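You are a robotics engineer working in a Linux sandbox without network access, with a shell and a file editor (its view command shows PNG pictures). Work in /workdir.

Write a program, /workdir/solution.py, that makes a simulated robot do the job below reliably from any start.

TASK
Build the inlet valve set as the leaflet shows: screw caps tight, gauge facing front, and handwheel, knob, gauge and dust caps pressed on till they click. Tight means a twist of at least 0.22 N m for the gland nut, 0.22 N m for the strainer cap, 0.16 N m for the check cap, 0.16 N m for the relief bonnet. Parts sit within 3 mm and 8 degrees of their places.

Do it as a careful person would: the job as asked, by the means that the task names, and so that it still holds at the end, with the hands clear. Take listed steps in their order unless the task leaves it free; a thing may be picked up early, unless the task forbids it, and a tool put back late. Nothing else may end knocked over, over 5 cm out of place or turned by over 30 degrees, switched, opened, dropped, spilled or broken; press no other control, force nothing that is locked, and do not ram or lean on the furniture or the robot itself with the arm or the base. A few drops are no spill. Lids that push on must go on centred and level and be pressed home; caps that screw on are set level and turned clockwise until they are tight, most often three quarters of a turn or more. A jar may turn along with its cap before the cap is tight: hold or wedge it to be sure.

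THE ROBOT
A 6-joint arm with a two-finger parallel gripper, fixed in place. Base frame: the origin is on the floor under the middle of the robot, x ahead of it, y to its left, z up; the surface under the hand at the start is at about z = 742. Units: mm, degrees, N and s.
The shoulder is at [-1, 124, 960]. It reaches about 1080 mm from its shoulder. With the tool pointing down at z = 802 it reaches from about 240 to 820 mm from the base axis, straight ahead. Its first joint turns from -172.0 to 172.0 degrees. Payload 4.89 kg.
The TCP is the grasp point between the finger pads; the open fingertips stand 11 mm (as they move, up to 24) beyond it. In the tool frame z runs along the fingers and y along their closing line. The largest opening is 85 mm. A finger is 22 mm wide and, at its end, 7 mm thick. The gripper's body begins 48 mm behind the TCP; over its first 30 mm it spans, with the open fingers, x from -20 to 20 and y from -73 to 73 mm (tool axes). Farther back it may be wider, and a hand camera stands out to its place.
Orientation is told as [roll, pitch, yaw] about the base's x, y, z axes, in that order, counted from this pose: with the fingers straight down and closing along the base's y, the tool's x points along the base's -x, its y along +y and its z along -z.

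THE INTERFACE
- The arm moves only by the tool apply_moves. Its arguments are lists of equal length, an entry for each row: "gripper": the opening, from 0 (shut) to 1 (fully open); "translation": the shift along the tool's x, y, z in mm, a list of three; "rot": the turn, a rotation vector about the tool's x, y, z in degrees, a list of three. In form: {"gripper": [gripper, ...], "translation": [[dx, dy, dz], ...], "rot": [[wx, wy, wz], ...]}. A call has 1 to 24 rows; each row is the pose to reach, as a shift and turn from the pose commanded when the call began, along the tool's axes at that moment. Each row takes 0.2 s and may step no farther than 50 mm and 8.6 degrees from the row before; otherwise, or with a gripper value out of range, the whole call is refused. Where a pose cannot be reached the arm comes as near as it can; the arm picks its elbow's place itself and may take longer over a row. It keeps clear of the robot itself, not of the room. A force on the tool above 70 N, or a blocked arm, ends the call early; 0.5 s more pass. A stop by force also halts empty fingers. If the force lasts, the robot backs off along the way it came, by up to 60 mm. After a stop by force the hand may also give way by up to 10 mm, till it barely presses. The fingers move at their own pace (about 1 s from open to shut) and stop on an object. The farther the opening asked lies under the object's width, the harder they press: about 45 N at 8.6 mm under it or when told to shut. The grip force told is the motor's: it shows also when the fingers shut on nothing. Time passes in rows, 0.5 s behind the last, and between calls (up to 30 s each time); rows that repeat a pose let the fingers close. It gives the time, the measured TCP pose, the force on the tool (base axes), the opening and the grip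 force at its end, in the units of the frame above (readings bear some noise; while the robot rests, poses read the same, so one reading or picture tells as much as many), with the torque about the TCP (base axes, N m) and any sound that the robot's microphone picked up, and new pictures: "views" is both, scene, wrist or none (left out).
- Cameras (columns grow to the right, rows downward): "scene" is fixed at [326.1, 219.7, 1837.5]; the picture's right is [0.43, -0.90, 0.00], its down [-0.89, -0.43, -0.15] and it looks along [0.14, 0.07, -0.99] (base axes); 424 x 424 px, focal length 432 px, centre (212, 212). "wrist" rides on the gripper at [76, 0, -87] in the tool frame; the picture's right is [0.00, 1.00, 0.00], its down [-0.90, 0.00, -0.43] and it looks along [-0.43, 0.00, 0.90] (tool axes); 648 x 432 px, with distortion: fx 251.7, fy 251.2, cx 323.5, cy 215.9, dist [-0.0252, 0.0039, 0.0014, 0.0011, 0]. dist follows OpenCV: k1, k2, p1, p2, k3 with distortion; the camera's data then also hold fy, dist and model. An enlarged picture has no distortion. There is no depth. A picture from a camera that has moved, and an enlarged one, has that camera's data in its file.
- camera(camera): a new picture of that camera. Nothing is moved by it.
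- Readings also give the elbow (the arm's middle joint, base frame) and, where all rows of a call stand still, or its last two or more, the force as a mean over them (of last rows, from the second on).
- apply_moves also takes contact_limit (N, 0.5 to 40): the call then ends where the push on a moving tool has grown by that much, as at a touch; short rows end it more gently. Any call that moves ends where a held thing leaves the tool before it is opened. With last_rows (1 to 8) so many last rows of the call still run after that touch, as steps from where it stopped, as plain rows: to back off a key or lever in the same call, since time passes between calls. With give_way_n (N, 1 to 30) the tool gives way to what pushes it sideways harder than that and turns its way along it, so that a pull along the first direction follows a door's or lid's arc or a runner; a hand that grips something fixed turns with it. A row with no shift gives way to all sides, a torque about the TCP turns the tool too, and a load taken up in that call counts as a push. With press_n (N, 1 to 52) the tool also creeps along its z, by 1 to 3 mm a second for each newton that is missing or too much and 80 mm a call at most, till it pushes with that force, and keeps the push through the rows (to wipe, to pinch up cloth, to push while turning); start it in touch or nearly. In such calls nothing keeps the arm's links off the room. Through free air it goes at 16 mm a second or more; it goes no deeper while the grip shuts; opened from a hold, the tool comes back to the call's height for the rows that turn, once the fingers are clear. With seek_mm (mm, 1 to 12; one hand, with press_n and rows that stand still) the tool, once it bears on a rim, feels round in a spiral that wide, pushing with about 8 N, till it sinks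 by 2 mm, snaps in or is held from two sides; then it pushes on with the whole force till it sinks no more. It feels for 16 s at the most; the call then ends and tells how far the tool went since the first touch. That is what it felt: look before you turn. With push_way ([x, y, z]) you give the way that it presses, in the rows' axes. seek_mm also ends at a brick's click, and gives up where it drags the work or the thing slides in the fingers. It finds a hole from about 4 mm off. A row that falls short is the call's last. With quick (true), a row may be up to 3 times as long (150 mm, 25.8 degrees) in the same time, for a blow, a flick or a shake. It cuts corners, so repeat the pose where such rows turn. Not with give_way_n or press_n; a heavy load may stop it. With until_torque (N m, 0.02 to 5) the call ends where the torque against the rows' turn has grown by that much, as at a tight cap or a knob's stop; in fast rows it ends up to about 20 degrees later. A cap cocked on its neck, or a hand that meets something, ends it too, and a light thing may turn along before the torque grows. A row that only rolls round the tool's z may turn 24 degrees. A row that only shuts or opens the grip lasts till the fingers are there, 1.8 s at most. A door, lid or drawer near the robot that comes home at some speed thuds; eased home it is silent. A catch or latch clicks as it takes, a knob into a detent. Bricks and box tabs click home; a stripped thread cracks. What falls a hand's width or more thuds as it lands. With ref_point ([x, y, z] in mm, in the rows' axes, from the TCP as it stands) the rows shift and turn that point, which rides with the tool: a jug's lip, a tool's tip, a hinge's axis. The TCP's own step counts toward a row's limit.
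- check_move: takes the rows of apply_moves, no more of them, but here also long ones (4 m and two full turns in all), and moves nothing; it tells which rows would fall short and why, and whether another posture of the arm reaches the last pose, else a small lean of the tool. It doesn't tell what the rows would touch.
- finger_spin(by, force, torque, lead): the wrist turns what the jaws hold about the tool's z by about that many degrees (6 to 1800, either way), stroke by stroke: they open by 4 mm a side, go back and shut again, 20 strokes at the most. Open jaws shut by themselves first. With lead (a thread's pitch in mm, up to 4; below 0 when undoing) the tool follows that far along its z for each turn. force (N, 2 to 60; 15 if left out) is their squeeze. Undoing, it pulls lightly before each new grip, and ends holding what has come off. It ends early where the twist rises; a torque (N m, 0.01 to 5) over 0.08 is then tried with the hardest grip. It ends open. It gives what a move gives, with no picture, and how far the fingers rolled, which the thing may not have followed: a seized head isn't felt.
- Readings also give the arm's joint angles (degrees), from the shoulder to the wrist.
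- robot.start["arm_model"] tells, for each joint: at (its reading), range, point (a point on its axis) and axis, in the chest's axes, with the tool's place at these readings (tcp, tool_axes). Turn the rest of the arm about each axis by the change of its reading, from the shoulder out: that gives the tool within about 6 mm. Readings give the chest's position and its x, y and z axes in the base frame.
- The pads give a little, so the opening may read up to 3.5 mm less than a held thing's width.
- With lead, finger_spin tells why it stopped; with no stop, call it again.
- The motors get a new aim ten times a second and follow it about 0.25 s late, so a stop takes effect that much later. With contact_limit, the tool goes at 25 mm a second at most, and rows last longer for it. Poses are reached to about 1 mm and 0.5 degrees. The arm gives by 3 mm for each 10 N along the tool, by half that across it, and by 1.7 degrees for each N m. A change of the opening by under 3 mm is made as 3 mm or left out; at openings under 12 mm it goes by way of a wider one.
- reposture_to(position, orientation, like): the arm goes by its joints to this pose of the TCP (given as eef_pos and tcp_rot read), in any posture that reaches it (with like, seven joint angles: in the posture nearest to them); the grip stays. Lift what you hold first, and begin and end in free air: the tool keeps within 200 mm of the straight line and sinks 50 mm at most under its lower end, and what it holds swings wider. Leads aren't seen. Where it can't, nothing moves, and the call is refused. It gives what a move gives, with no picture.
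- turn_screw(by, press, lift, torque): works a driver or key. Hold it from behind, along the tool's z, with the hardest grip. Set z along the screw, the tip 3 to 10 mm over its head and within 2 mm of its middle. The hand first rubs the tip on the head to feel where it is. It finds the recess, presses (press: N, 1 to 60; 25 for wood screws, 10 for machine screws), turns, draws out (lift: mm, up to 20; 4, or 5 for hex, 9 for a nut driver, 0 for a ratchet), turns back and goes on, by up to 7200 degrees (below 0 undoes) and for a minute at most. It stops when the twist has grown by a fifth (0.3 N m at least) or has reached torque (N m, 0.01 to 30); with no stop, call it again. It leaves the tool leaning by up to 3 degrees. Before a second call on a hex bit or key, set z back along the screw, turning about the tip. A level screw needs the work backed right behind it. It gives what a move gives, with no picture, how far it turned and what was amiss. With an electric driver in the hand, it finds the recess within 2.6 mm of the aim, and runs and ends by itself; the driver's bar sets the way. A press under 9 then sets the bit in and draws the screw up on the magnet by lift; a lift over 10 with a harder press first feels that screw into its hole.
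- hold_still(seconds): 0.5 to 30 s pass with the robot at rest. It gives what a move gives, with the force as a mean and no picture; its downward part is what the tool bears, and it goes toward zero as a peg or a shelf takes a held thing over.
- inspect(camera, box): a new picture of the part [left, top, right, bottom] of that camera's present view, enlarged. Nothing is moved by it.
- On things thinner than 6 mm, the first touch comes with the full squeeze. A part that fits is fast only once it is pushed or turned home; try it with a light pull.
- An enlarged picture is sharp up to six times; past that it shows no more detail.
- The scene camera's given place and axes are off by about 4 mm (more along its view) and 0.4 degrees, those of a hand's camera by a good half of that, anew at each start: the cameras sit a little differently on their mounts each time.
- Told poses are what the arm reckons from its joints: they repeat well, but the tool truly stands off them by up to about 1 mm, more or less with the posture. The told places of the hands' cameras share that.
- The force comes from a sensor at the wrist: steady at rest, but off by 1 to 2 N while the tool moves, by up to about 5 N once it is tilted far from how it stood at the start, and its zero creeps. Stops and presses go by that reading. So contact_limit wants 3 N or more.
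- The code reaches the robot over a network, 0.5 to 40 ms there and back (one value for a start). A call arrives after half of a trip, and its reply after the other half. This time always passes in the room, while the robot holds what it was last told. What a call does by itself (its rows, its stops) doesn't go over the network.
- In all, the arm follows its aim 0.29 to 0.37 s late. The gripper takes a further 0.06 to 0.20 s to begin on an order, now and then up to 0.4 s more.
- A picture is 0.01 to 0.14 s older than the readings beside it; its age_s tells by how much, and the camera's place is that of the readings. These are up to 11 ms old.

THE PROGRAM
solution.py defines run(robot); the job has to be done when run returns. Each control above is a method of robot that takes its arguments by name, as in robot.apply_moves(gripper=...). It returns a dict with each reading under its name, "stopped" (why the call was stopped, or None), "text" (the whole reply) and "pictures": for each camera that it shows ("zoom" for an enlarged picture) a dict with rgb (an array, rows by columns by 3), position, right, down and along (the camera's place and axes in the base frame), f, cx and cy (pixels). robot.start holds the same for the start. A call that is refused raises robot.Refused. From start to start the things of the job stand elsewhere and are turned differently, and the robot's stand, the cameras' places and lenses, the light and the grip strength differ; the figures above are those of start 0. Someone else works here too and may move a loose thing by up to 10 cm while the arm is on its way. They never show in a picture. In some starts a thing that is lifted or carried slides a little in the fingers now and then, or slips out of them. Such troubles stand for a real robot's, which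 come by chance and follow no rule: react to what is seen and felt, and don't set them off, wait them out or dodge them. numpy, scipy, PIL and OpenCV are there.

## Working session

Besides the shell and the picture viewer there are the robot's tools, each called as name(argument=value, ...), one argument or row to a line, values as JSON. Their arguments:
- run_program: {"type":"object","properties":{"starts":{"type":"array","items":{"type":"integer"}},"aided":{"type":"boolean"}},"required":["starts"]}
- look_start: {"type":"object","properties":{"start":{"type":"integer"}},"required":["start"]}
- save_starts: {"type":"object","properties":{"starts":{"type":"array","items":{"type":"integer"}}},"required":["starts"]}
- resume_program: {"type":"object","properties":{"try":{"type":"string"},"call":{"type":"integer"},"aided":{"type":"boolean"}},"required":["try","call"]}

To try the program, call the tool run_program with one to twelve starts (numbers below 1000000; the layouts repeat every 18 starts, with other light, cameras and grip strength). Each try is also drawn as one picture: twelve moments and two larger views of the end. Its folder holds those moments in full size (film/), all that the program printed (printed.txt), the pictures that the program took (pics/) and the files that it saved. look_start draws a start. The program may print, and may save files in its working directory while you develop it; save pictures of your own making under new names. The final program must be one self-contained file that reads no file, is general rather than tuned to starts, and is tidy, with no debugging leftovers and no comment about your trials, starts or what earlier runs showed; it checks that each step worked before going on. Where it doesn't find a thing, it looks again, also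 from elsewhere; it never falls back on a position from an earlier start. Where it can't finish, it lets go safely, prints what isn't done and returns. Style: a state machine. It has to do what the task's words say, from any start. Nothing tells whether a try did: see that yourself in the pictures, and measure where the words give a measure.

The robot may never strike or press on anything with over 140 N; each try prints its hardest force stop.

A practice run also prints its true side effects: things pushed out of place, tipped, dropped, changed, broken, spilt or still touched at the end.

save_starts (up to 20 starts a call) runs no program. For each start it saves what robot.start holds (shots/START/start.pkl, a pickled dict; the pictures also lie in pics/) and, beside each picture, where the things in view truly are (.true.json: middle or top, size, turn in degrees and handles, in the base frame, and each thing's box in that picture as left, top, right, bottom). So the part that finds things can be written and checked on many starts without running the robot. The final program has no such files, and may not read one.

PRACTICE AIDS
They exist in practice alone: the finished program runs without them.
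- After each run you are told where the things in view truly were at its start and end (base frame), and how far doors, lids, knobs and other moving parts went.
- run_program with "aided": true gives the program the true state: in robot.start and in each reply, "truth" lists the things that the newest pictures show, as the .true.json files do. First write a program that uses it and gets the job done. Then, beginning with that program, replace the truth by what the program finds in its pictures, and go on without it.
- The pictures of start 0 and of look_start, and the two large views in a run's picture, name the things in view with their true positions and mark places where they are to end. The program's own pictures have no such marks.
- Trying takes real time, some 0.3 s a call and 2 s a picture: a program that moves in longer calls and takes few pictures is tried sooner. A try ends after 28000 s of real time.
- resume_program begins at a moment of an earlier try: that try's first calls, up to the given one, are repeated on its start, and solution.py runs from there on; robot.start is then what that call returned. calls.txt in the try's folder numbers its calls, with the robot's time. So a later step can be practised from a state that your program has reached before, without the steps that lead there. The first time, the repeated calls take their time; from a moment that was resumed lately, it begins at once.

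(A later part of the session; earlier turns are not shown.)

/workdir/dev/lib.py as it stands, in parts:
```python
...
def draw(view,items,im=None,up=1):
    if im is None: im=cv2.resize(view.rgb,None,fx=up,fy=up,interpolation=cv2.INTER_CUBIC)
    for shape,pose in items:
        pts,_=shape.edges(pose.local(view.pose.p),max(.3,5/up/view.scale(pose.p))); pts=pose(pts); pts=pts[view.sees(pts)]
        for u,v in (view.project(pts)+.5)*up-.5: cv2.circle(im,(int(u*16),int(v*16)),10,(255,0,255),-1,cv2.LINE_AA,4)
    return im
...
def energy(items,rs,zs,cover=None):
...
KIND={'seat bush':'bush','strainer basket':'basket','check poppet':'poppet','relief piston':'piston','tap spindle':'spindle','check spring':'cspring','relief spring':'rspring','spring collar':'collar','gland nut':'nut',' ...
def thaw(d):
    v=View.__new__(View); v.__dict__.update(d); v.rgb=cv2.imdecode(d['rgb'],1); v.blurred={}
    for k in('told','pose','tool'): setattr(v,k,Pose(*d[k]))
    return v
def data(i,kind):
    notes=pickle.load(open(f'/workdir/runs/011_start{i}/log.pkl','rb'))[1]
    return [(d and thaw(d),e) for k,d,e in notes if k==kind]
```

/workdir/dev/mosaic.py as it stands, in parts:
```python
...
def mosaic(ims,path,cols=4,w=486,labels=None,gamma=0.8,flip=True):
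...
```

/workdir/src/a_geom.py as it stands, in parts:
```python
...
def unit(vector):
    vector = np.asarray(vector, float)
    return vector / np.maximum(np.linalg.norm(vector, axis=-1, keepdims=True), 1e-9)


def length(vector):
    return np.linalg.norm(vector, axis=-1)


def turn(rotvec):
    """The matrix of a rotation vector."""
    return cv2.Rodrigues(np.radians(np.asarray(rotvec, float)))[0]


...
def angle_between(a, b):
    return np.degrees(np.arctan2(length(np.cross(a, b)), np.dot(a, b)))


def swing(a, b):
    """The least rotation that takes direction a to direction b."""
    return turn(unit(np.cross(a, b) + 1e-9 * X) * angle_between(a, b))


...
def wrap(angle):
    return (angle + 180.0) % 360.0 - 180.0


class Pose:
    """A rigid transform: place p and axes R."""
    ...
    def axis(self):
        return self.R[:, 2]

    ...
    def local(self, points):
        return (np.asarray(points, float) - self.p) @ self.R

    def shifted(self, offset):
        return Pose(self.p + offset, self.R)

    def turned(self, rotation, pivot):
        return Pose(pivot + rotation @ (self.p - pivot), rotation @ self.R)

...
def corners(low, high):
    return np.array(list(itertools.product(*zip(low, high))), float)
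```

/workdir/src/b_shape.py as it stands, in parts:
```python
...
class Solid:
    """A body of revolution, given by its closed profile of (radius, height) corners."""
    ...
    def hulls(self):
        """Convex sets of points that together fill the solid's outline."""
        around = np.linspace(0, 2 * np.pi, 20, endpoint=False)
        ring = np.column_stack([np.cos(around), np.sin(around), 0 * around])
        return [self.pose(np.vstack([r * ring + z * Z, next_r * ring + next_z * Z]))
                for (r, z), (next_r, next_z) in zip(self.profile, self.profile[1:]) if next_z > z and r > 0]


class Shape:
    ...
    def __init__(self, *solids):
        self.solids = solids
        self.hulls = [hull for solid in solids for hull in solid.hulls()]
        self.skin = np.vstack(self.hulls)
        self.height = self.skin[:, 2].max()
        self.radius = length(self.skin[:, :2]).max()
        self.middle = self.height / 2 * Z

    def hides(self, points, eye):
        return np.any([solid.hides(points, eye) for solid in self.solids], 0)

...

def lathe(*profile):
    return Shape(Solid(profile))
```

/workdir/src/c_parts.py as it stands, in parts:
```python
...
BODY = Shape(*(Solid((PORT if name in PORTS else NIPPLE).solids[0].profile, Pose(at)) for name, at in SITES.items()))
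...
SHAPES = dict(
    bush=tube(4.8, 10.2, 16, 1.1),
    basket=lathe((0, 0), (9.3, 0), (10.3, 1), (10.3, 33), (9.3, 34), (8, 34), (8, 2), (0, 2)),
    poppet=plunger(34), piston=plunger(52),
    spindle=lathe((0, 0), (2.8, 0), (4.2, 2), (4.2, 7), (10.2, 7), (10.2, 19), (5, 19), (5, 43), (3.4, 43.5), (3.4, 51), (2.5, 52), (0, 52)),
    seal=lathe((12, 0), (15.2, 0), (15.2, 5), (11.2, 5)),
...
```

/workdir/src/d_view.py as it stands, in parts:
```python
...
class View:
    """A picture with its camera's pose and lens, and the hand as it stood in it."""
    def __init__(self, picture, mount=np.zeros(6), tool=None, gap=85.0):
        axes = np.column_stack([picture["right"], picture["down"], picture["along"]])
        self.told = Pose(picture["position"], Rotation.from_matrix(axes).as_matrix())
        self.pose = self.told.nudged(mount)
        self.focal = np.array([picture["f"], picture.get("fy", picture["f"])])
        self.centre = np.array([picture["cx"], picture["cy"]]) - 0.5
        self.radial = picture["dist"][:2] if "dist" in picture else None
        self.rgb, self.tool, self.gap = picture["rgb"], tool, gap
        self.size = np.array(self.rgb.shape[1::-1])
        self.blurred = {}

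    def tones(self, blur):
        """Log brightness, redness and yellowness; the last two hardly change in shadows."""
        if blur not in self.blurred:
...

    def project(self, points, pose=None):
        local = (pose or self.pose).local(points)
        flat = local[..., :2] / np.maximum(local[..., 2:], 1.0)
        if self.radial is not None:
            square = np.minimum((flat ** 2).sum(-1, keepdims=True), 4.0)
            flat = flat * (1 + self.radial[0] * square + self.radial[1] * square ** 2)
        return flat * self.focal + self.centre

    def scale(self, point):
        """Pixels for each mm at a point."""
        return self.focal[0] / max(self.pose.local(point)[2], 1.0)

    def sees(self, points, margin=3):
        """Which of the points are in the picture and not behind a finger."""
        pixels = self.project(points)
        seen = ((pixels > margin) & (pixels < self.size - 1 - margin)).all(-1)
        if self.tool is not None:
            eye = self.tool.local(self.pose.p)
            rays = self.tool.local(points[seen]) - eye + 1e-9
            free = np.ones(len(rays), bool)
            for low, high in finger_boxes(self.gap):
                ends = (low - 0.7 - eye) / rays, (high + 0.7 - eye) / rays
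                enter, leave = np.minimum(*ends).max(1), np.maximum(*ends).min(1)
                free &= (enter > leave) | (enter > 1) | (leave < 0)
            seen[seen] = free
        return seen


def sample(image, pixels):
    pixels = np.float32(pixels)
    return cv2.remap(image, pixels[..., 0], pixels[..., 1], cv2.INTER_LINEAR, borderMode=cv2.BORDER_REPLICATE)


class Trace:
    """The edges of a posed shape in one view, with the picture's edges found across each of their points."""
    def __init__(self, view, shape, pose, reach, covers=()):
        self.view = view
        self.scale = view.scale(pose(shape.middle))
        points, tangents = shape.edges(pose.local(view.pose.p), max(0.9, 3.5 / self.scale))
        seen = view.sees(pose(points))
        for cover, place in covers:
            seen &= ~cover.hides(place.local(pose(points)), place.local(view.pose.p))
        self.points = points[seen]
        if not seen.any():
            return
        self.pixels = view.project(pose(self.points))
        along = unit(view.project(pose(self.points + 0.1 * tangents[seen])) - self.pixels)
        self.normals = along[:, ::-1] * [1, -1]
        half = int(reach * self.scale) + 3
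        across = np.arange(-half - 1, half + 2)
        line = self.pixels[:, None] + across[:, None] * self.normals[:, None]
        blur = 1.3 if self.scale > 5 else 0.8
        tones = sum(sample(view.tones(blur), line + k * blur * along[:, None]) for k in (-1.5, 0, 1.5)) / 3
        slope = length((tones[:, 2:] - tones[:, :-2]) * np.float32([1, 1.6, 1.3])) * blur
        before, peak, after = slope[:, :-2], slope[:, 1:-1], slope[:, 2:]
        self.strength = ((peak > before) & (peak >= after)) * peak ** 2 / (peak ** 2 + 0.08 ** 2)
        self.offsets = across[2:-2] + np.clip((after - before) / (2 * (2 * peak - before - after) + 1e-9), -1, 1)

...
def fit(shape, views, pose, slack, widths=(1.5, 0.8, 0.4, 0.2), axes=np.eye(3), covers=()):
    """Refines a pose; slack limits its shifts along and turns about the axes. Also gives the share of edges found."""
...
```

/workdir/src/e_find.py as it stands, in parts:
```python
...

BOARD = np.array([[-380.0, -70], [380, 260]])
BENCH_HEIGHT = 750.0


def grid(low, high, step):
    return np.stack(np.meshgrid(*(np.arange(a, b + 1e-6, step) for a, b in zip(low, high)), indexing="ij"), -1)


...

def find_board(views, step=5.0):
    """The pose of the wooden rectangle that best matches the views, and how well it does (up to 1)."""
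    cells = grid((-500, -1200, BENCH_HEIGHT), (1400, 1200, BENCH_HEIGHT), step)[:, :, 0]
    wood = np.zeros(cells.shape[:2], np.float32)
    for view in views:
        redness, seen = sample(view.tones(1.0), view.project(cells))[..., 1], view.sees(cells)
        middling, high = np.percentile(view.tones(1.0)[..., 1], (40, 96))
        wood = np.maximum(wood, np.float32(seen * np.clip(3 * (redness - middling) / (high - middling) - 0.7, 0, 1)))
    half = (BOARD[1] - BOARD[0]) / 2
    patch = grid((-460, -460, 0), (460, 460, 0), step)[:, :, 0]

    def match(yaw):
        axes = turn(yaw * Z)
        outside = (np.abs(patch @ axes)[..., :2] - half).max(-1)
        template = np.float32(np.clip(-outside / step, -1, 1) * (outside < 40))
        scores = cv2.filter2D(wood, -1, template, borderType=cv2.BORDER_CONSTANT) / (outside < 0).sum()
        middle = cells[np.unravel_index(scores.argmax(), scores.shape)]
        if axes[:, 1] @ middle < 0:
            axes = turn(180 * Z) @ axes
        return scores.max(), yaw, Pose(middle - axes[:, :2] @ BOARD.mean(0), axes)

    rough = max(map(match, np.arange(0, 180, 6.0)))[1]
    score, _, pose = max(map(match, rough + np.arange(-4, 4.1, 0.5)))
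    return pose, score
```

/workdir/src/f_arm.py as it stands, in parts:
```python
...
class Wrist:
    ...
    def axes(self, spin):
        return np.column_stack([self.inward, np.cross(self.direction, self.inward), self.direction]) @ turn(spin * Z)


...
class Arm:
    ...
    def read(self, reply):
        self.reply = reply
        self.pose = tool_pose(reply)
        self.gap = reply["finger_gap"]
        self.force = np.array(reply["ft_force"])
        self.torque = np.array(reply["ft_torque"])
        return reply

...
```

View /tmp/m.png

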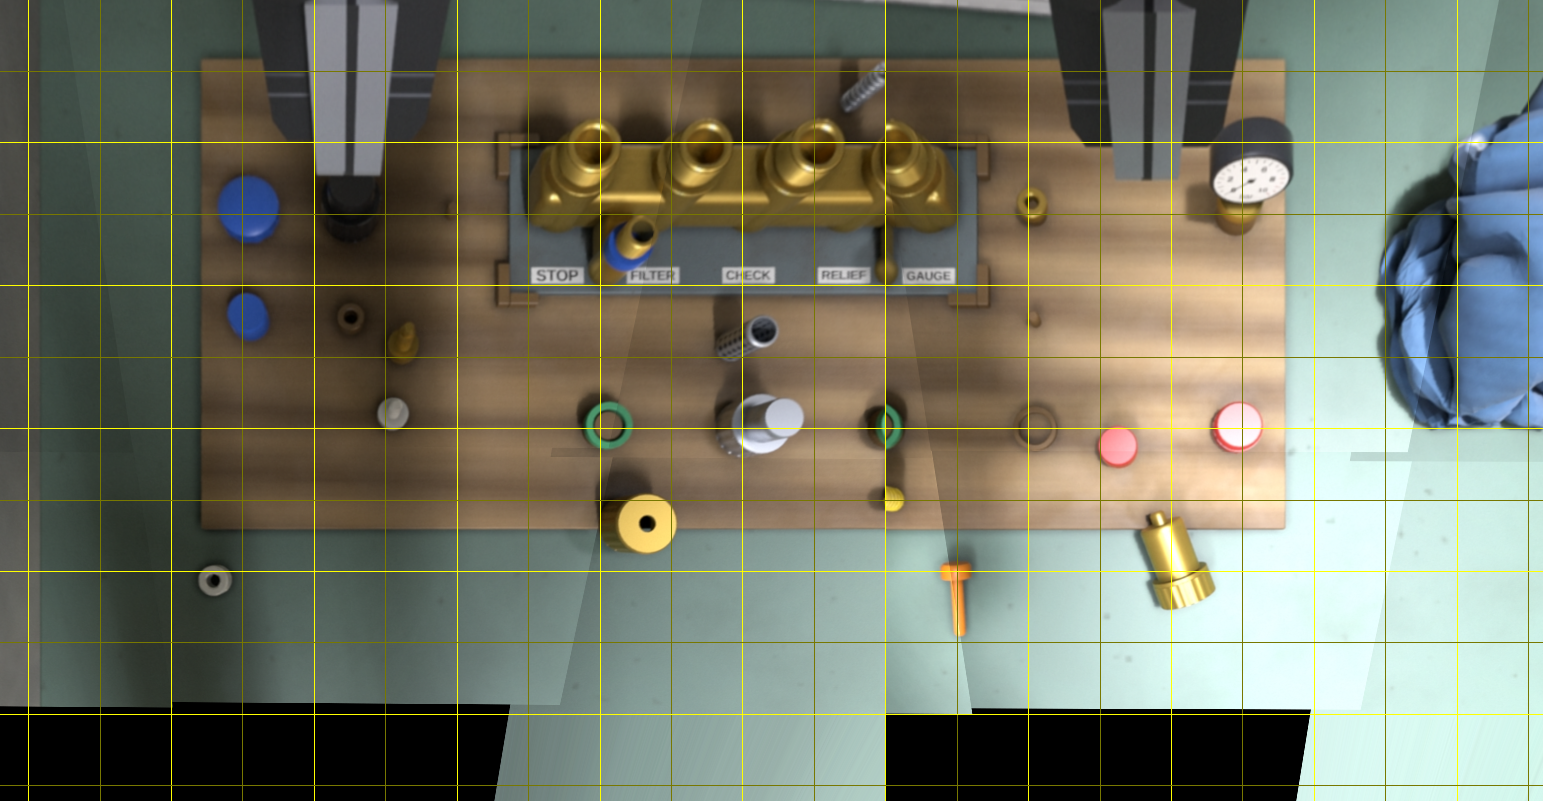

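```bash
cd /workdir && python3 - <<'E'
s=open('src/b_shape.py').read()
s=s.replace('''        self.middle = self.height / 2 * Z
''','''        self.middle = self.height / 2 * Z
        self.bound = length(self.skin - self.middle).max()
        self.round = len(solids) == 1
''')
s=s.replace('''

def lathe(''','''
    def sides(self):
        """The tilts of the axis at which the shape can lie on its side."""
        outline = cv2.convexHull(np.float32(self.skin[:, 1:]))[:, 0]
        spans = np.roll(outline, -1, 0) - outline
        tilts = wrap(-np.degrees(np.arctan2(spans[:, 1], spans[:, 0])))
        return [tilt for tilt, span in zip(tilts, length(spans))
                if 70 < abs(tilt) < 115 and span > 0.28 * self.height and (tilt > 0 or not self.round)]

    def resting(self, axes, spot):
        """The pose with these axes that rests on a level surface, with its middle over the spot."""
        return Pose(spot - [*(axes @ self.middle)[:2], (self.skin @ axes[2]).min()], axes)


def lathe(''')
open('src/b_shape.py','w').write(s)
s=open('src/c_parts.py').read()
s+='''
# Colours as redness and yellowness (see View.tones), and brightness against the bench where that tells parts apart.
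WOOD, TABLE = np.array([0.2, 0.35]), np.array([-0.12, 0.01])
WHITE, STEEL, BLACK, DIAL = (0.03, 0.07, 0.45), (0.02, 0.02, 0.0), (0.04, 0.05, -0.6), (0.03, 0.05, None)
BRASS, ORANGE, YELLOW = (0.21, 0.92, None), (0.48, 1.0, None), (0.16, 1.25, None)
GREEN, BLUE, RED = (-0.55, 0.12, None), (-0.42, -0.8, None), (0.85, 0.48, None)


@dataclass(eq=False)
class Part:
    """A part of the kit, with its place in the leaflet and what is known of it so far."""

    name: str
    shape: Shape
    colour: tuple
    site: str
    seat: float  # height of its foot over the board once it is fitted
    tip: float  # height of the fingertips over its foot when it is taken from above
    onto: str = None  # the part that it has to be centred on, if that isn't the body
    torque: float = 0.0  # the twist at which it is tight, if it screws on
    clicks: bool = False
    reversible: bool = False
    pose: Pose = None
    fastened: bool = False
    done: bool = False
    setbacks: int = 0


def leaflet():
    """The parts in the order in which the leaflet fits them."""
    S = SHAPES
    return [
        Part("seat bush", S["bush"], WHITE, "stop", 48, 10, reversible=True),
        Part("strainer basket", S["basket"], STEEL, "filter", 48, 22),
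        Part("check poppet", S["poppet"], WHITE, "check", 48, 21),
        Part("relief piston", S["piston"], ORANGE, "relief", 48, 32),
        Part("tap spindle", S["spindle"], BRASS, "stop", 56, 28),
        Part("filter seal", S["seal"], GREEN, "filter", 66, 1, "strainer basket", reversible=True),
        Part("gauge seal", S["seal"], GREEN, "gauge", 66, 1, reversible=True),
        Part("check spring", S["cspring"], STEEL, "check", 58, 13, "check poppet", reversible=True),
        Part("relief spring", S["rspring"], YELLOW, "relief", 58, 16, "relief piston", reversible=True),
        Part("spring collar", S["collar"], BRASS, "relief", 91, 1.5, "relief piston", reversible=True),
        Part("gland nut", S["nut"], BRASS, "stop", 51.3, 11, torque=0.22),
        Part("strainer cap", S["scap"], BLACK, "filter", 51.3, 24, torque=0.22),
        Part("check cap", S["ccap"], STEEL, "check", 51.3, 21, torque=0.16),
        Part("relief bonnet", S["bonnet"], BRASS, "relief", 51.3, 30, torque=0.16),
        Part("handwheel", S["wheel"], BLUE, "stop", 99, 1.5, "gland nut", clicks=True),
        Part("test knob", S["knob"], RED, "relief", 105.5, 2, "relief bonnet", clicks=True),
        Part("pressure gauge", S["gauge"], DIAL, "gauge", 55.2, 48, clicks=True),
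        Part("blue dust cap", S["dust"], BLUE, "inlet", 42.7, 5, clicks=True),
        Part("red dust cap", S["dust"], RED, "drain", 42.7, 5, clicks=True),
    ]


'''
open('src/c_parts.py','w').write(s)

s=open('src/e_find.py').read()
s=s.replace('''def find_board''','''class Terrain:
    """The heights of everything on the bench, in 1 mm cells of the board's frame."""

    LOW, HIGH = np.array([-700, -420]), np.array([720, 520])

    def __init__(self, board, things):
        self.board = board
        self.heights = np.full(self.HIGH - self.LOW, -BOARD_THICKNESS, np.float32)
        for left, front, right, back, height in FURNITURE:
            self.stamp(corners((left, front, height), (right, back, height)))
        for x, y, radius, height in HOLDERS:
            self.stamp(Solid([(radius, 0), (radius, height)], Pose([x, y, 0])).hulls()[0])
        for shape, pose in things:
            for hull in shape.hulls:
                self.stamp(board.local(pose(hull)))
        self.grown = {0: self.heights}

    def stamp(self, points):
        cells = np.int32(np.round(np.clip(points[:, :2], self.LOW, self.HIGH - 1) - self.LOW))
        low, high = cells.min(0), cells.max(0) + 1
        patch = self.heights[low[0]:high[0], low[1]:high[1]]
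        raised = cv2.fillConvexPoly(patch.copy(), cv2.convexHull((cells - low)[:, ::-1]), float(points[:, 2].max()))
        np.maximum(patch, raised, out=patch)

    def height(self, points, margin=0):
        """The z of the highest thing within the margin of each point."""
        if margin not in self.grown:
            self.grown[margin] = cv2.dilate(self.heights, disc(margin))
        cells = np.int32(np.round(np.clip(self.board.local(points)[..., :2], self.LOW, self.HIGH - 1) - self.LOW))
        return self.grown[margin][cells[..., 0], cells[..., 1]] + self.board.p[2]

    def lift(self, points, margin=0):
        """How far the points have to rise to be above all that is within the margin of them."""
        return (self.height(points, margin) - points[:, 2]).max()

    def clearance(self, points):
        """How far the points are clear of things at their sides; below 0 if they run into something."""
        clear = -1
        for margin in (0, 2, 4, 7, 12):
            if self.lift(points, margin) > 0:
                break
            clear = margin
        return clear

    def hides(self, points, eye):
        rays = points[:, None] + np.arange(20, 170, 5)[:, None] * unit(eye - points)[:, None]
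        return (self.height(rays) > rays[..., 2]).any(1)


def find_board''')
s=s.replace('''BOARD = np.array([[-380.0, -70], [380, 260]])
BENCH_HEIGHT = 750.0
''','''# The board's frame has x to the right along the board, y away from the robot and z = 0 on its top.
BOARD = np.array([[-380.0, -70], [380, 260]])
BOARD_THICKNESS = 12.0
BENCH_HEIGHT = 750.0
WORK_AREA = np.array([[-496.0, -240], [560, 300]])
BODY_ON_BOARD = Pose([0, 155, 0])
BODY_BOX = corners((-166, 91, 0), (166, 195, 8))
FURNITURE = [  # left, front, right, back, height
    (*BOARD.ravel(), 0),
    (-164, 93, 164, 193, 5), (-150, 137, 150, 173, 42),  # the body's plate and manifold
    *((x - 9, 109, x + 9, 140, 32) for x in (-99, 99)),  # its branches
    *((x, y, x + 29, y + 8, 8) for x in (-172, 143) for y in (84, 194)),  # the blocks at its corners
    *((x, y, x + 8, y + 29, 8) for x in (-173, 165) for y in (84, 173)),
    *((-340, 268 + y, 340, 520, 1.9 * y + 10) for y in range(0, 140, 10)),  # the leaning leaflet
    (440, 0, 720, 520, 90),  # the laundry
    (-700, -420, -545, 520, 2000),  # the wall
]
HOLDERS = [  # x, y, radius, height
    (-100, 0, 12.5, 9), (100, 0, 12.5, 9), (205, 150, 7.5, 9), (345, 150, 15, 16),
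    (-205, 150, 4, 10), (205, 75, 4, 10), (-275, 75, 9.5, 8), (205, 0, 15.5, 4),
]


def disc(radius):
    return np.uint8(length(grid((-radius, -radius), (radius, radius), 1)) < radius + 0.5)
''')
s+='''def likeness_table(colour):
    """For each redness and yellowness in View.hues: how much more it is like the colour than like the bench."""
    hues = grid((-2.56, -2.56), (2.54, 2.54), 0.02).reshape(-1, 2)

    def distance(hue, palest, deepest):
        return length(hues - np.clip(hues @ hue / (hue @ hue), palest, deepest)[:, None] * hue)

    own = distance(np.array(colour[:2]), 0.45, 1.6)
    bench = np.minimum(np.minimum(distance(WOOD, 0.8, 1.4), distance(TABLE, 0.8, 1.3)), 0.15 + 0.15 * length(colour[:2]))
    return np.float32(np.clip(0.5 + 1.5 * (bench - own) / (bench + own + 0.02), 0, 1))


def silhouette(outlines, size):
    mask = np.zeros((size, size), np.uint8)
    for outline in outlines:
        cv2.fillConvexPoly(mask, cv2.convexHull(np.int32(16 * outline)), 1, shift=4)
    return mask


class Patch:
    """The square of a view round a point, resampled at some pixels for each mm."""

    def __init__(self, view, point, half, density):
        self.view, self.density = view, density
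        self.size = 2 * int(half * density) + 1
        self.step = view.scale(point) / density
        self.origin = view.project(point) - self.size // 2 * self.step

    def cut(self, image):
        return sample(image, self.origin + self.step * np.indices((self.size, self.size)).T)

    def project(self, points):
        return (self.view.project(points) - self.origin) / self.step

    def masks(self, shape, pose):
        """Where the shape shows, and the band round that."""
        inside = silhouette(self.project(pose(shape.hulls)), self.size)
        return inside > 0, cv2.dilate(inside, disc(int(3.4 * self.density))) > inside


class Finder:
    """Finds parts in a set of views by their colour, their silhouette and their edges."""

    def __init__(self, views, terrain, cast):
        self.views, self.terrain, self.cast = views, terrain, cast
        self.covers = [(terrain, Pose())]
        self.maps = {}

    def likeness(self, view, colour):
        if (view, colour) not in self.maps:
            self.maps[view, colour] = likeness_table(colour)[view.hues(self.cast)] * view.heed
        return self.maps[view, colour]

    def witnesses(self, point):
        """The nearest views that show a point."""
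        around = point + 9 * np.vstack([np.eye(3), -np.eye(3)[:2]])
        views = [view for view in self.views
                 if view.sees(around, 15).all() and self.terrain.hides(around, view.pose.p).mean() < 0.5]
        return sorted(views, key=lambda view: length(view.pose.p - point))[:3]

    def spots(self, part):
        """The spots on the bench over which the part's colour shows."""
        board = self.terrain.board
        ground = board(grid((*WORK_AREA[0], 0), (*WORK_AREA[1], 0), 4)[:, :, 0])
        ground[..., 2] = self.terrain.height(ground)
        peak = np.zeros(ground.shape[:2])
        for height in (4, 0.7 * part.shape.height):
            points = ground + height * Z
            seen = np.array([view.sees(points) for view in self.views])
            alike = [sample(self.likeness(view, part.colour), view.project(points)) for view in self.views]
            peak = np.maximum(peak, ndimage.gaussian_filter((seen * alike).sum(0) / np.maximum(seen.sum(0), 1.5), 1.6))
        peak *= ground[..., 2] < board.p[2] + 45
        best = (peak == ndimage.maximum_filter(peak, 9)) & (peak > 0.16)
        return ground[best][np.argsort(-peak[best])][:24]

    def guesses(self, part, spot, views, count):
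        """The poses near a spot in which the part's silhouette best covers its colour."""
        shape = part.shape
        shifts = grid((-24, -24, -12), (24, 24, 12), 2)[:, :, ::2].reshape(-1, 3)
        centre = spot + shape.middle / 2
        frames = []
        for view in views:
            small, large = (Patch(view, centre, 1.3 * shape.bound + extra, 0.6) for extra in (6, 42))
            frames.append((small, large.cut(self.likeness(view, part.colour)),
                           large.project(centre + shifts)[None] - small.size // 2))
        found = []
        for tilt in [0, *shape.sides()] + [180] * (not part.reversible):
            yaws = [0] if shape.round and tilt % 180 == 0 else range(0, 180 if part.reversible else 360, 15)
            best = []
            for yaw in yaws:
                pose = shape.resting(self.terrain.board.R @ turn(yaw * Z) @ turn(tilt * X), spot)
                scores = -0.004 * np.abs(shifts[:, 2])
                for small, alike, offsets in frames:
                    inside, band = small.masks(shape, pose)
                    template = np.float32(inside / max(inside.sum(), 1) - band / max(band.sum(), 1))
                    scores = scores + sample(cv2.matchTemplate(alike, template, cv2.TM_CCORR), offsets)[0] / len(frames)
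                best.append((scores.max(), pose.shifted(shifts[scores.argmax()])))
            scores = np.array([score for score, _ in best])
            found += [best[k] for k in np.flatnonzero(scores == ndimage.maximum_filter(scores, 7, mode="wrap"))]
        found.sort(key=lambda guess: -guess[0])
        return [pose for score, pose in found[:count] if score > max(0.3, found[0][0] - 0.2)]

    def refine(self, part, pose, views):
        """Lays a guess on the edges: freely, and then truly level if it came out nearly so."""
        shape = part.shape
        pose, _ = fit(shape, views, pose, [3, 3, 3, 8, 8, 8], (2, 1.2, 0.7, 0.35), covers=self.covers)
        level = Z * np.sign(pose.axis[2])
        if angle_between(pose.axis, level) < 5:
            pose = pose.turned(swing(pose.axis, level), pose(shape.middle))
            pose, _ = fit(shape, views, pose, [1, 1, 1, 0, 0, 3], (0.4, 0.2), covers=self.covers)
        return pose

    def rate(self, part, pose, views):
        """How well the part in this pose explains the views."""
        marks = []
        for view in views:
            patch = Patch(view, pose(part.shape.middle), 1.2 * part.shape.bound + 6, 2.0)
            inside, band = patch.masks(part.shape, pose)
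            alike, tones = patch.cut(self.likeness(view, part.colour)), patch.cut(view.tones(view.blur(pose.p)))
            trace = Trace(view, part.shape, pose, 1.0, self.covers)
            if len(trace.points) <= 5:
                marks.append([0, 0, 0, 0])
                continue
            slope = np.hypot(*(length(step) for step in np.gradient(tones, axis=(0, 1))))
            edges = slope ** 4 / (slope ** 4 + 0.08 ** 4) * cv2.dilate(np.uint8(inside), disc(3))
            drawn = np.zeros(inside.shape, np.uint8)
            drawn[tuple(np.int32(np.clip(patch.project(pose(trace.points)) + 0.5, 0, patch.size - 1)).T[::-1])] = 1
            shade = tones[inside, 0].mean() - (tones[band, 0] + tones[band, 1] - self.cast[0] - WOOD[0]).mean()
            marks.append([alike[inside].mean() - alike[band].mean(),
                          trace.match(np.zeros(len(trace.points)), 0.3)[1].mean(),
                          (edges * cv2.dilate(drawn, disc(2))).sum() / (edges.sum() + 1),
                          shade])
        self.marks = np.mean(marks, 0)
        contrast, share, explained, shade = self.marks
        off_shade = 0 if part.colour[2] is None else max(abs(shade - part.colour[2]) - 0.25, 0)
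        return contrast + share + 0.5 * explained - off_shade

    def candidates(self, part, spots, count):
        """Rated poses of the part near the spots, the best first."""
        found = []
        for spot in spots:
            views = self.witnesses(spot + part.shape.middle / 2)
            for guess in self.guesses(part, spot, views, count) if views else ():
                pose = self.refine(part, guess, views)
                found.append((self.rate(part, pose, views), pose, self.marks))
        return sorted(found, key=lambda candidate: -candidate[0])


'''
open('src/e_find.py','w').write(s)
s=open('src/d_view.py').read()
s=s.replace('''        self.blurred = {}

''','''        self.blurred = {}
        self.heed = np.float32(1)

''')
s=s.replace('''    def project(self, points, pose=None):''','''    def hues(self, cast):
        """Redness and yellowness without the camera's colour cast, as one index for each pixel."""
        steps = np.uint16(np.clip((self.tones(0.8)[..., 1:] - np.float32(cast)) * 50 + 128.5, 0, 255))
        return steps[..., 0] * 256 + steps[..., 1]

    def project(self, points, pose=None):''')
s=s.replace('''    def sees(self''','''    def blur(self, point):
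        """The smoothing that suits edges at a point."""
        return 1.3 if self.scale(point) > 5 else 0.8

    def sees(self''')
s=s.replace("blur = 1.3 if self.scale > 5 else 0.8","blur = view.blur(pose.p)")
open('src/d_view.py','w').write(s)
s=open('dev/lib.py').read()
s=s.replace("v.blurred={}\n","v.blurred={}; v.heed=np.float32(1)\n")
s+='''
def setup(i):
    S=data(i,'survey'); B=Pose(*S[0][1]); V=[v for v,e in S]; body=B@BODY_ON_BOARD
    pts=B(grid((-370,-60,0),(370,80,0),10).reshape(-1,3))
    cast=np.median(np.vstack([sample(v.tones(.8),v.project(pts)[None])[0][v.sees(pts)] for v in V]),0)[1:]-WOOD
    for v in V:
        v.rgb=v.rgb[22:,12:1765]; v.centre=v.centre-[12,22]; v.size=np.array(v.rgb.shape[1::-1]); v.blurred={}
        v.heed=cv2.fillConvexPoly(np.ones(v.rgb.shape[:2],np.float32),cv2.convexHull(np.int32(v.project(np.vstack([B(BODY_BOX),body(BODY.skin)])))),0)
    return B,V,Terrain(B,[(BODY,body)]),cast
TRUE={'filter seal':'fibre seal','gauge seal':'fibre seal','handwheel':'tap handwheel','blue dust cap':'dust cap','red dust cap':'dust cap'}
'''
open('dev/lib.py','w').write(s)
E
cat > /tmp/c.py <<'E'
from dev.lib import *
print({k:np.round(s.sides()).tolist() for k,s in SHAPES.items()})
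for i in (31,):
    B,V,ter,cast=setup(i); F=Finder(V,ter,cast); T=data(i,'things')[0][1]
    for p in leaflet():
        t=time.time(); sp=F.spots(p); t1=time.time(); c=F.candidates(p,sp,2)
        def who(pose):
            m=pose(p.shape.middle); x=min(T,key=lambda x:length(m-x['centre'])); d=length(m-x['centre'])
            return f"{KIND[x['name']]} d{d:.0f} t{angle_between(pose.axis,Z):.0f}/{x['tilt']}" if d<25 else str(B.local(m).round())
        print(p.name,len(sp),len(c),'%.1f %.1f'%(t1-t,time.time()-t1),c[0][2],' | '.join('%.2f %s'%(x[0],who(x[1])) for x in c[:3]))
E
./py /tmp/c.py
```

```text
{'bush': [90.0], 'basket': [90.0], 'poppet': [106.0], 'piston': [99.0], 'spindle': [102.0], 'seal': [90.0], 'cspring': [90.0], 'rspring': [90.0], 'collar': [90.0], 'nut': [90.0], 'scap': [111.0, 90.0], 'ccap': [109.0, 90.0], 'bonnet': [99.0, 90.0], 'wheel': [89.0], 'knob': [90.0], 'gauge': [-94.0, 94.0], 'dust': [90.0]}
seat bush 24 12 0.4 0.6 [0.84 0.44 0.85 0.72] 1.68 bush d1 t0/0 | 1.35 basket d10 t0/0 | 1.32 poppet d11 t0/0
strainer basket 24 18 0.4 0.8 [0.69 0.62 0.59 0.3 ] 1.55 basket d1 t0/0 | 1.46 basket d0 t180/0 | 1.30 [ -59. -245.    2.]
check poppet 24 9 0.2 0.7 [0.86 0.61 0.85 0.95] 1.65 poppet d1 t0/0 | 1.52 bush d14 t0/0 | 1.47 bush d8 t180/0
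relief piston 24 15 0.4 1.9 [0.88 0.62 0.63 0.27] 1.82 piston d0 t98/99 | 1.25 spindle d9 t100/102 | 1.14 collar d18 t0/0
tap spindle 7 13 0.4 1.1 [0.76 0.6  0.69 0.31] 1.71 spindle d1 t104/102 | 1.27 collar d10 t0/0 | 1.13 spindle d17 t6/102
filter seal 5 4 0.4 0.2 [0.42 0.45 0.75 0.35] 1.24 seal d0 t6/0 | 1.23 seal d1 t6/0 | 0.98 seal d11 t94/0
gauge seal 5 4 0.2 0.2 [0.42 0.45 0.75 0.35] 1.24 seal d0 t6/0 | 1.23 seal d1 t6/0 | 0.98 seal d11 t94/0
check spring 24 13 0.2 0.5 [0.46 0.29 0.68 0.21] 1.08 bush d6 t0/0 | 1.07 [ -78. -248.   -6.] | 1.05 basket d5 t0/0
relief spring 7 10 0.4 0.4 [0.88 0.58 0.37 0.18] 1.65 rspring d1 t91/90 | 1.05 spindle d1 t84/102 | 0.97 [340. 142.  23.]
spring collar 7 12 0.2 0.5 [0.73 0.56 0.88 0.14] 1.73 collar d1 t0/0 | 1.26 rspring d14 t89/90 | 1.24 rspring d9 t0/90
gland nut 7 9 0.2 0.8 [0.63 0.54 0.76 0.55] 1.55 nut d0 t19/21 | 1.20 bonnet d17 t89/97 | 1.07 nut d6 t170/21
strainer cap 24 4 0.4 2.0 [ 0.67  0.54  0.59 -0.36] 1.51 scap d1 t0/0 | 1.07 scap d9 t180/0 | 0.51 [356. 169.  33.]
check cap 24 14 0.2 2.5 [0.73 0.59 0.84 0.7 ] 1.30 ccap d1 t0/0 | 1.13 scap d1 t6/0 | 1.05 scap d6 t173/0
relief bonnet 8 4 0.2 1.2 [0.83 0.56 0.5  0.11] 1.65 bonnet d1 t94/97 | 1.65 bonnet d1 t94/97 | 0.89 nut d11 t0/21
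handwheel 5 6 0.4 0.2 [0.94 0.77 0.67 0.32] 2.04 wheel d1 t0/0 | 1.91 wheel d4 t180/0 | 0.91 [-339.   70.   19.]
test knob 2 4 0.4 0.2 [ 0.78  0.75  0.8  -0.15] 1.94 knob d1 t0/0 | 1.67 knob d3 t180/0 | 1.16 [259.   3.   5.]Traceback (most recent call last):
  File "/tmp/c.py", line 10, in <module>
    print(p.name,len(sp),len(c),'%.1f %.1f'%(t1-t,time.time()-t1),c[0][2],' | '.join('%.2f %s'%(x[0],who(x[1])) for x in c[:3]))
                                                                  ~^^^
IndexError: list index out of range
```

```bash
cd /workdir && cat > /tmp/c.py <<'E'
from dev.lib import *
items={}
for i in STARTS:
    cl=data(i,'close'); B=Pose(*data(i,'survey')[0][1])
    for (v1,(t,_)),(v2,_) in zip(cl[::2],cl[1::2]):
        k=KIND[t['name']]; sh=SHAPES[k]
        if t['tilt'] not in(0,180) or len(items.get(k,[]))>=12: continue
        q=B.local(t['centre']); q[2]={'seal':9,'collar':9,'gauge':2}.get(k, 0 if q[2]-sh.middle[2]>-6 else -12)
        p,s=fit(sh,[v1,v2],Pose(B(q),B.R),[3,3,0,0,0,0]); p2,s2=fit(sh,[v1,v2],p,[1,1,2,0,0,0],(.8,.4,.2))
        v1.blurred={};v2.blurred={}
        items.setdefault(k,[]).extend([(v1,p,p2.p[2]-p.p[2],t['size']),(v2,p,0,0)])
for k,it in items.items():
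    sh=SHAPES[k]; rs=np.arange(1.5,sh.radius+1.5,.1); zs=np.arange(-2,min(sh.height,60)+3,.2)
    E=energy([x[:2] for x in it],rs,zs)
    pk=(E==ndimage.maximum_filter(E,(15,7)))&(E>0.62*E.max())
    print(k,it[0][3],'dz',np.round([x[2] for x in it[::2]],1),' '.join('(%.1f,%.1f):%.2f'%(rs[j],zs[i],E[i,j]) for i,j in zip(*np.nonzero(pk))))
    for x in it: x[0].blurred={}
ims=[draw(it[2][0],[(SHAPES[k],it[2][1])]) for k,it in items.items()]
out=[]
for im,(k,it) in zip(ims,items.items()):
    uv=it[2][0].project(it[2][1](SHAPES[k].skin)); c=(uv.min(0)+uv.max(0))/2; h=int(np.ptp(uv,axis=0).max()*1.15); out.append(cv2.resize(cv2.getRectSubPix(im,(h,h),tuple(map(float,c))),(300,300)))
mosaic(out,'/tmp/m.png',cols=5,w=300,gamma=.7)
E
./py /tmp/c.py
```

```text
gauge [50.0, 31.0, 81.0] dz [-0.6 -0.3 -0.6] (14.5,-2.0):0.21 (1.7,-0.0):0.16 (2.4,2.2):0.15 (11.4,3.4):0.13 (3.5,6.0):0.14 (9.7,8.6):0.15 (4.5,9.4):0.17 (15.1,15.6):0.18 (7.1,18.0):0.16 (14.2,22.8):0.19 (1.7,37.4):0.13
knob [33.0, 33.0, 16.0] dz [ 0.1 -0.7 -1.4 -0.4 -0.6 -0.8] (17.1,9.8):0.56 (14.5,16.0):0.57
collar [19.0, 19.0, 8.0] dz [0.9 0.6 1.3 0.8 0.5 0.4] (3.3,3.8):0.51 (10.9,4.6):0.34 (4.9,6.6):0.48 (10.0,7.0):0.42 (9.5,9.0):0.40
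rspring [15.0, 15.0, 33.0] dz [ 0.1 -0.6 -0.1 -0.3 -1.6 -0.3] (8.2,2.6):0.37 (6.6,29.4):0.36 (4.5,30.0):0.37 (5.9,31.2):0.40 (5.2,32.8):0.42 (7.8,33.0):0.49
seal [30.0, 30.0, 5.0] dz [ 1.3 -0.1  0.3  0.   0.2  0.8] (9.9,2.2):0.59 (10.4,3.4):0.62 (16.2,4.0):0.53 (9.6,5.2):0.56 (11.2,5.4):0.48 (15.6,5.6):0.47
ccap [39.0, 39.0, 38.0] dz [1.4 0.2 0.6 0.9 0.8 0.1] (19.8,17.8):0.45 (13.2,35.6):0.34 (12.0,38.2):0.44
basket [21.0, 21.0, 34.0] dz [ 0.3 -0.  -0.3 -0.1 -0.2 -0.2] (10.4,32.8):0.65 (8.2,33.8):0.62
cspring [13.0, 13.0, 28.0] dz [-0.6 -0.1 -0.6 -0.5 -0.7 -0.2] (6.8,1.6):0.35 (6.6,27.6):0.49
nut [39.0, 39.0, 28.0] dz [1.2 0.6 0.7 1.3 0.7 0.3] (5.2,27.0):0.70 (20.0,27.4):0.49 (5.6,28.8):0.68
poppet [21.0, 21.0, 34.0] dz [ 0.5 -0.2 -0.1  0.1  0.4 -0.1] (10.4,1.8):0.37 (10.4,9.8):0.49 (4.0,32.2):0.35
scap [39.0, 39.0, 37.0] dz [-0.   0.4  0.1  0.5 -0.3  0. ] (19.6,22.4):0.40 (15.4,33.4):0.32 (14.1,36.4):0.30
wheel [41.0, 41.0, 14.0] dz [0.1 0.5 0.1 0.3 0.5 0.3] (21.1,8.6):0.65
bush [20.0, 20.0, 16.0] dz [0.5 0.  0.1 0.7 0.5 0.1] (10.4,1.2):0.40 (10.4,14.8):0.56 (4.9,15.0):0.61
piston [21.0, 21.0, 52.0] dz [-0.   0.   0.3 -0.2  0.1] (10.5,2.6):0.38 (10.4,10.0):0.57 (4.0,50.0):0.44 (2.8,51.8):0.59
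spindle [20.0, 20.0, 52.0] dz [0.6 0.8 0.8 1.2 0.4 0.5] (10.2,8.8):0.28 (10.2,19.6):0.43 (4.6,44.4):0.27 (3.4,50.4):0.27 (2.6,51.8):0.29
```

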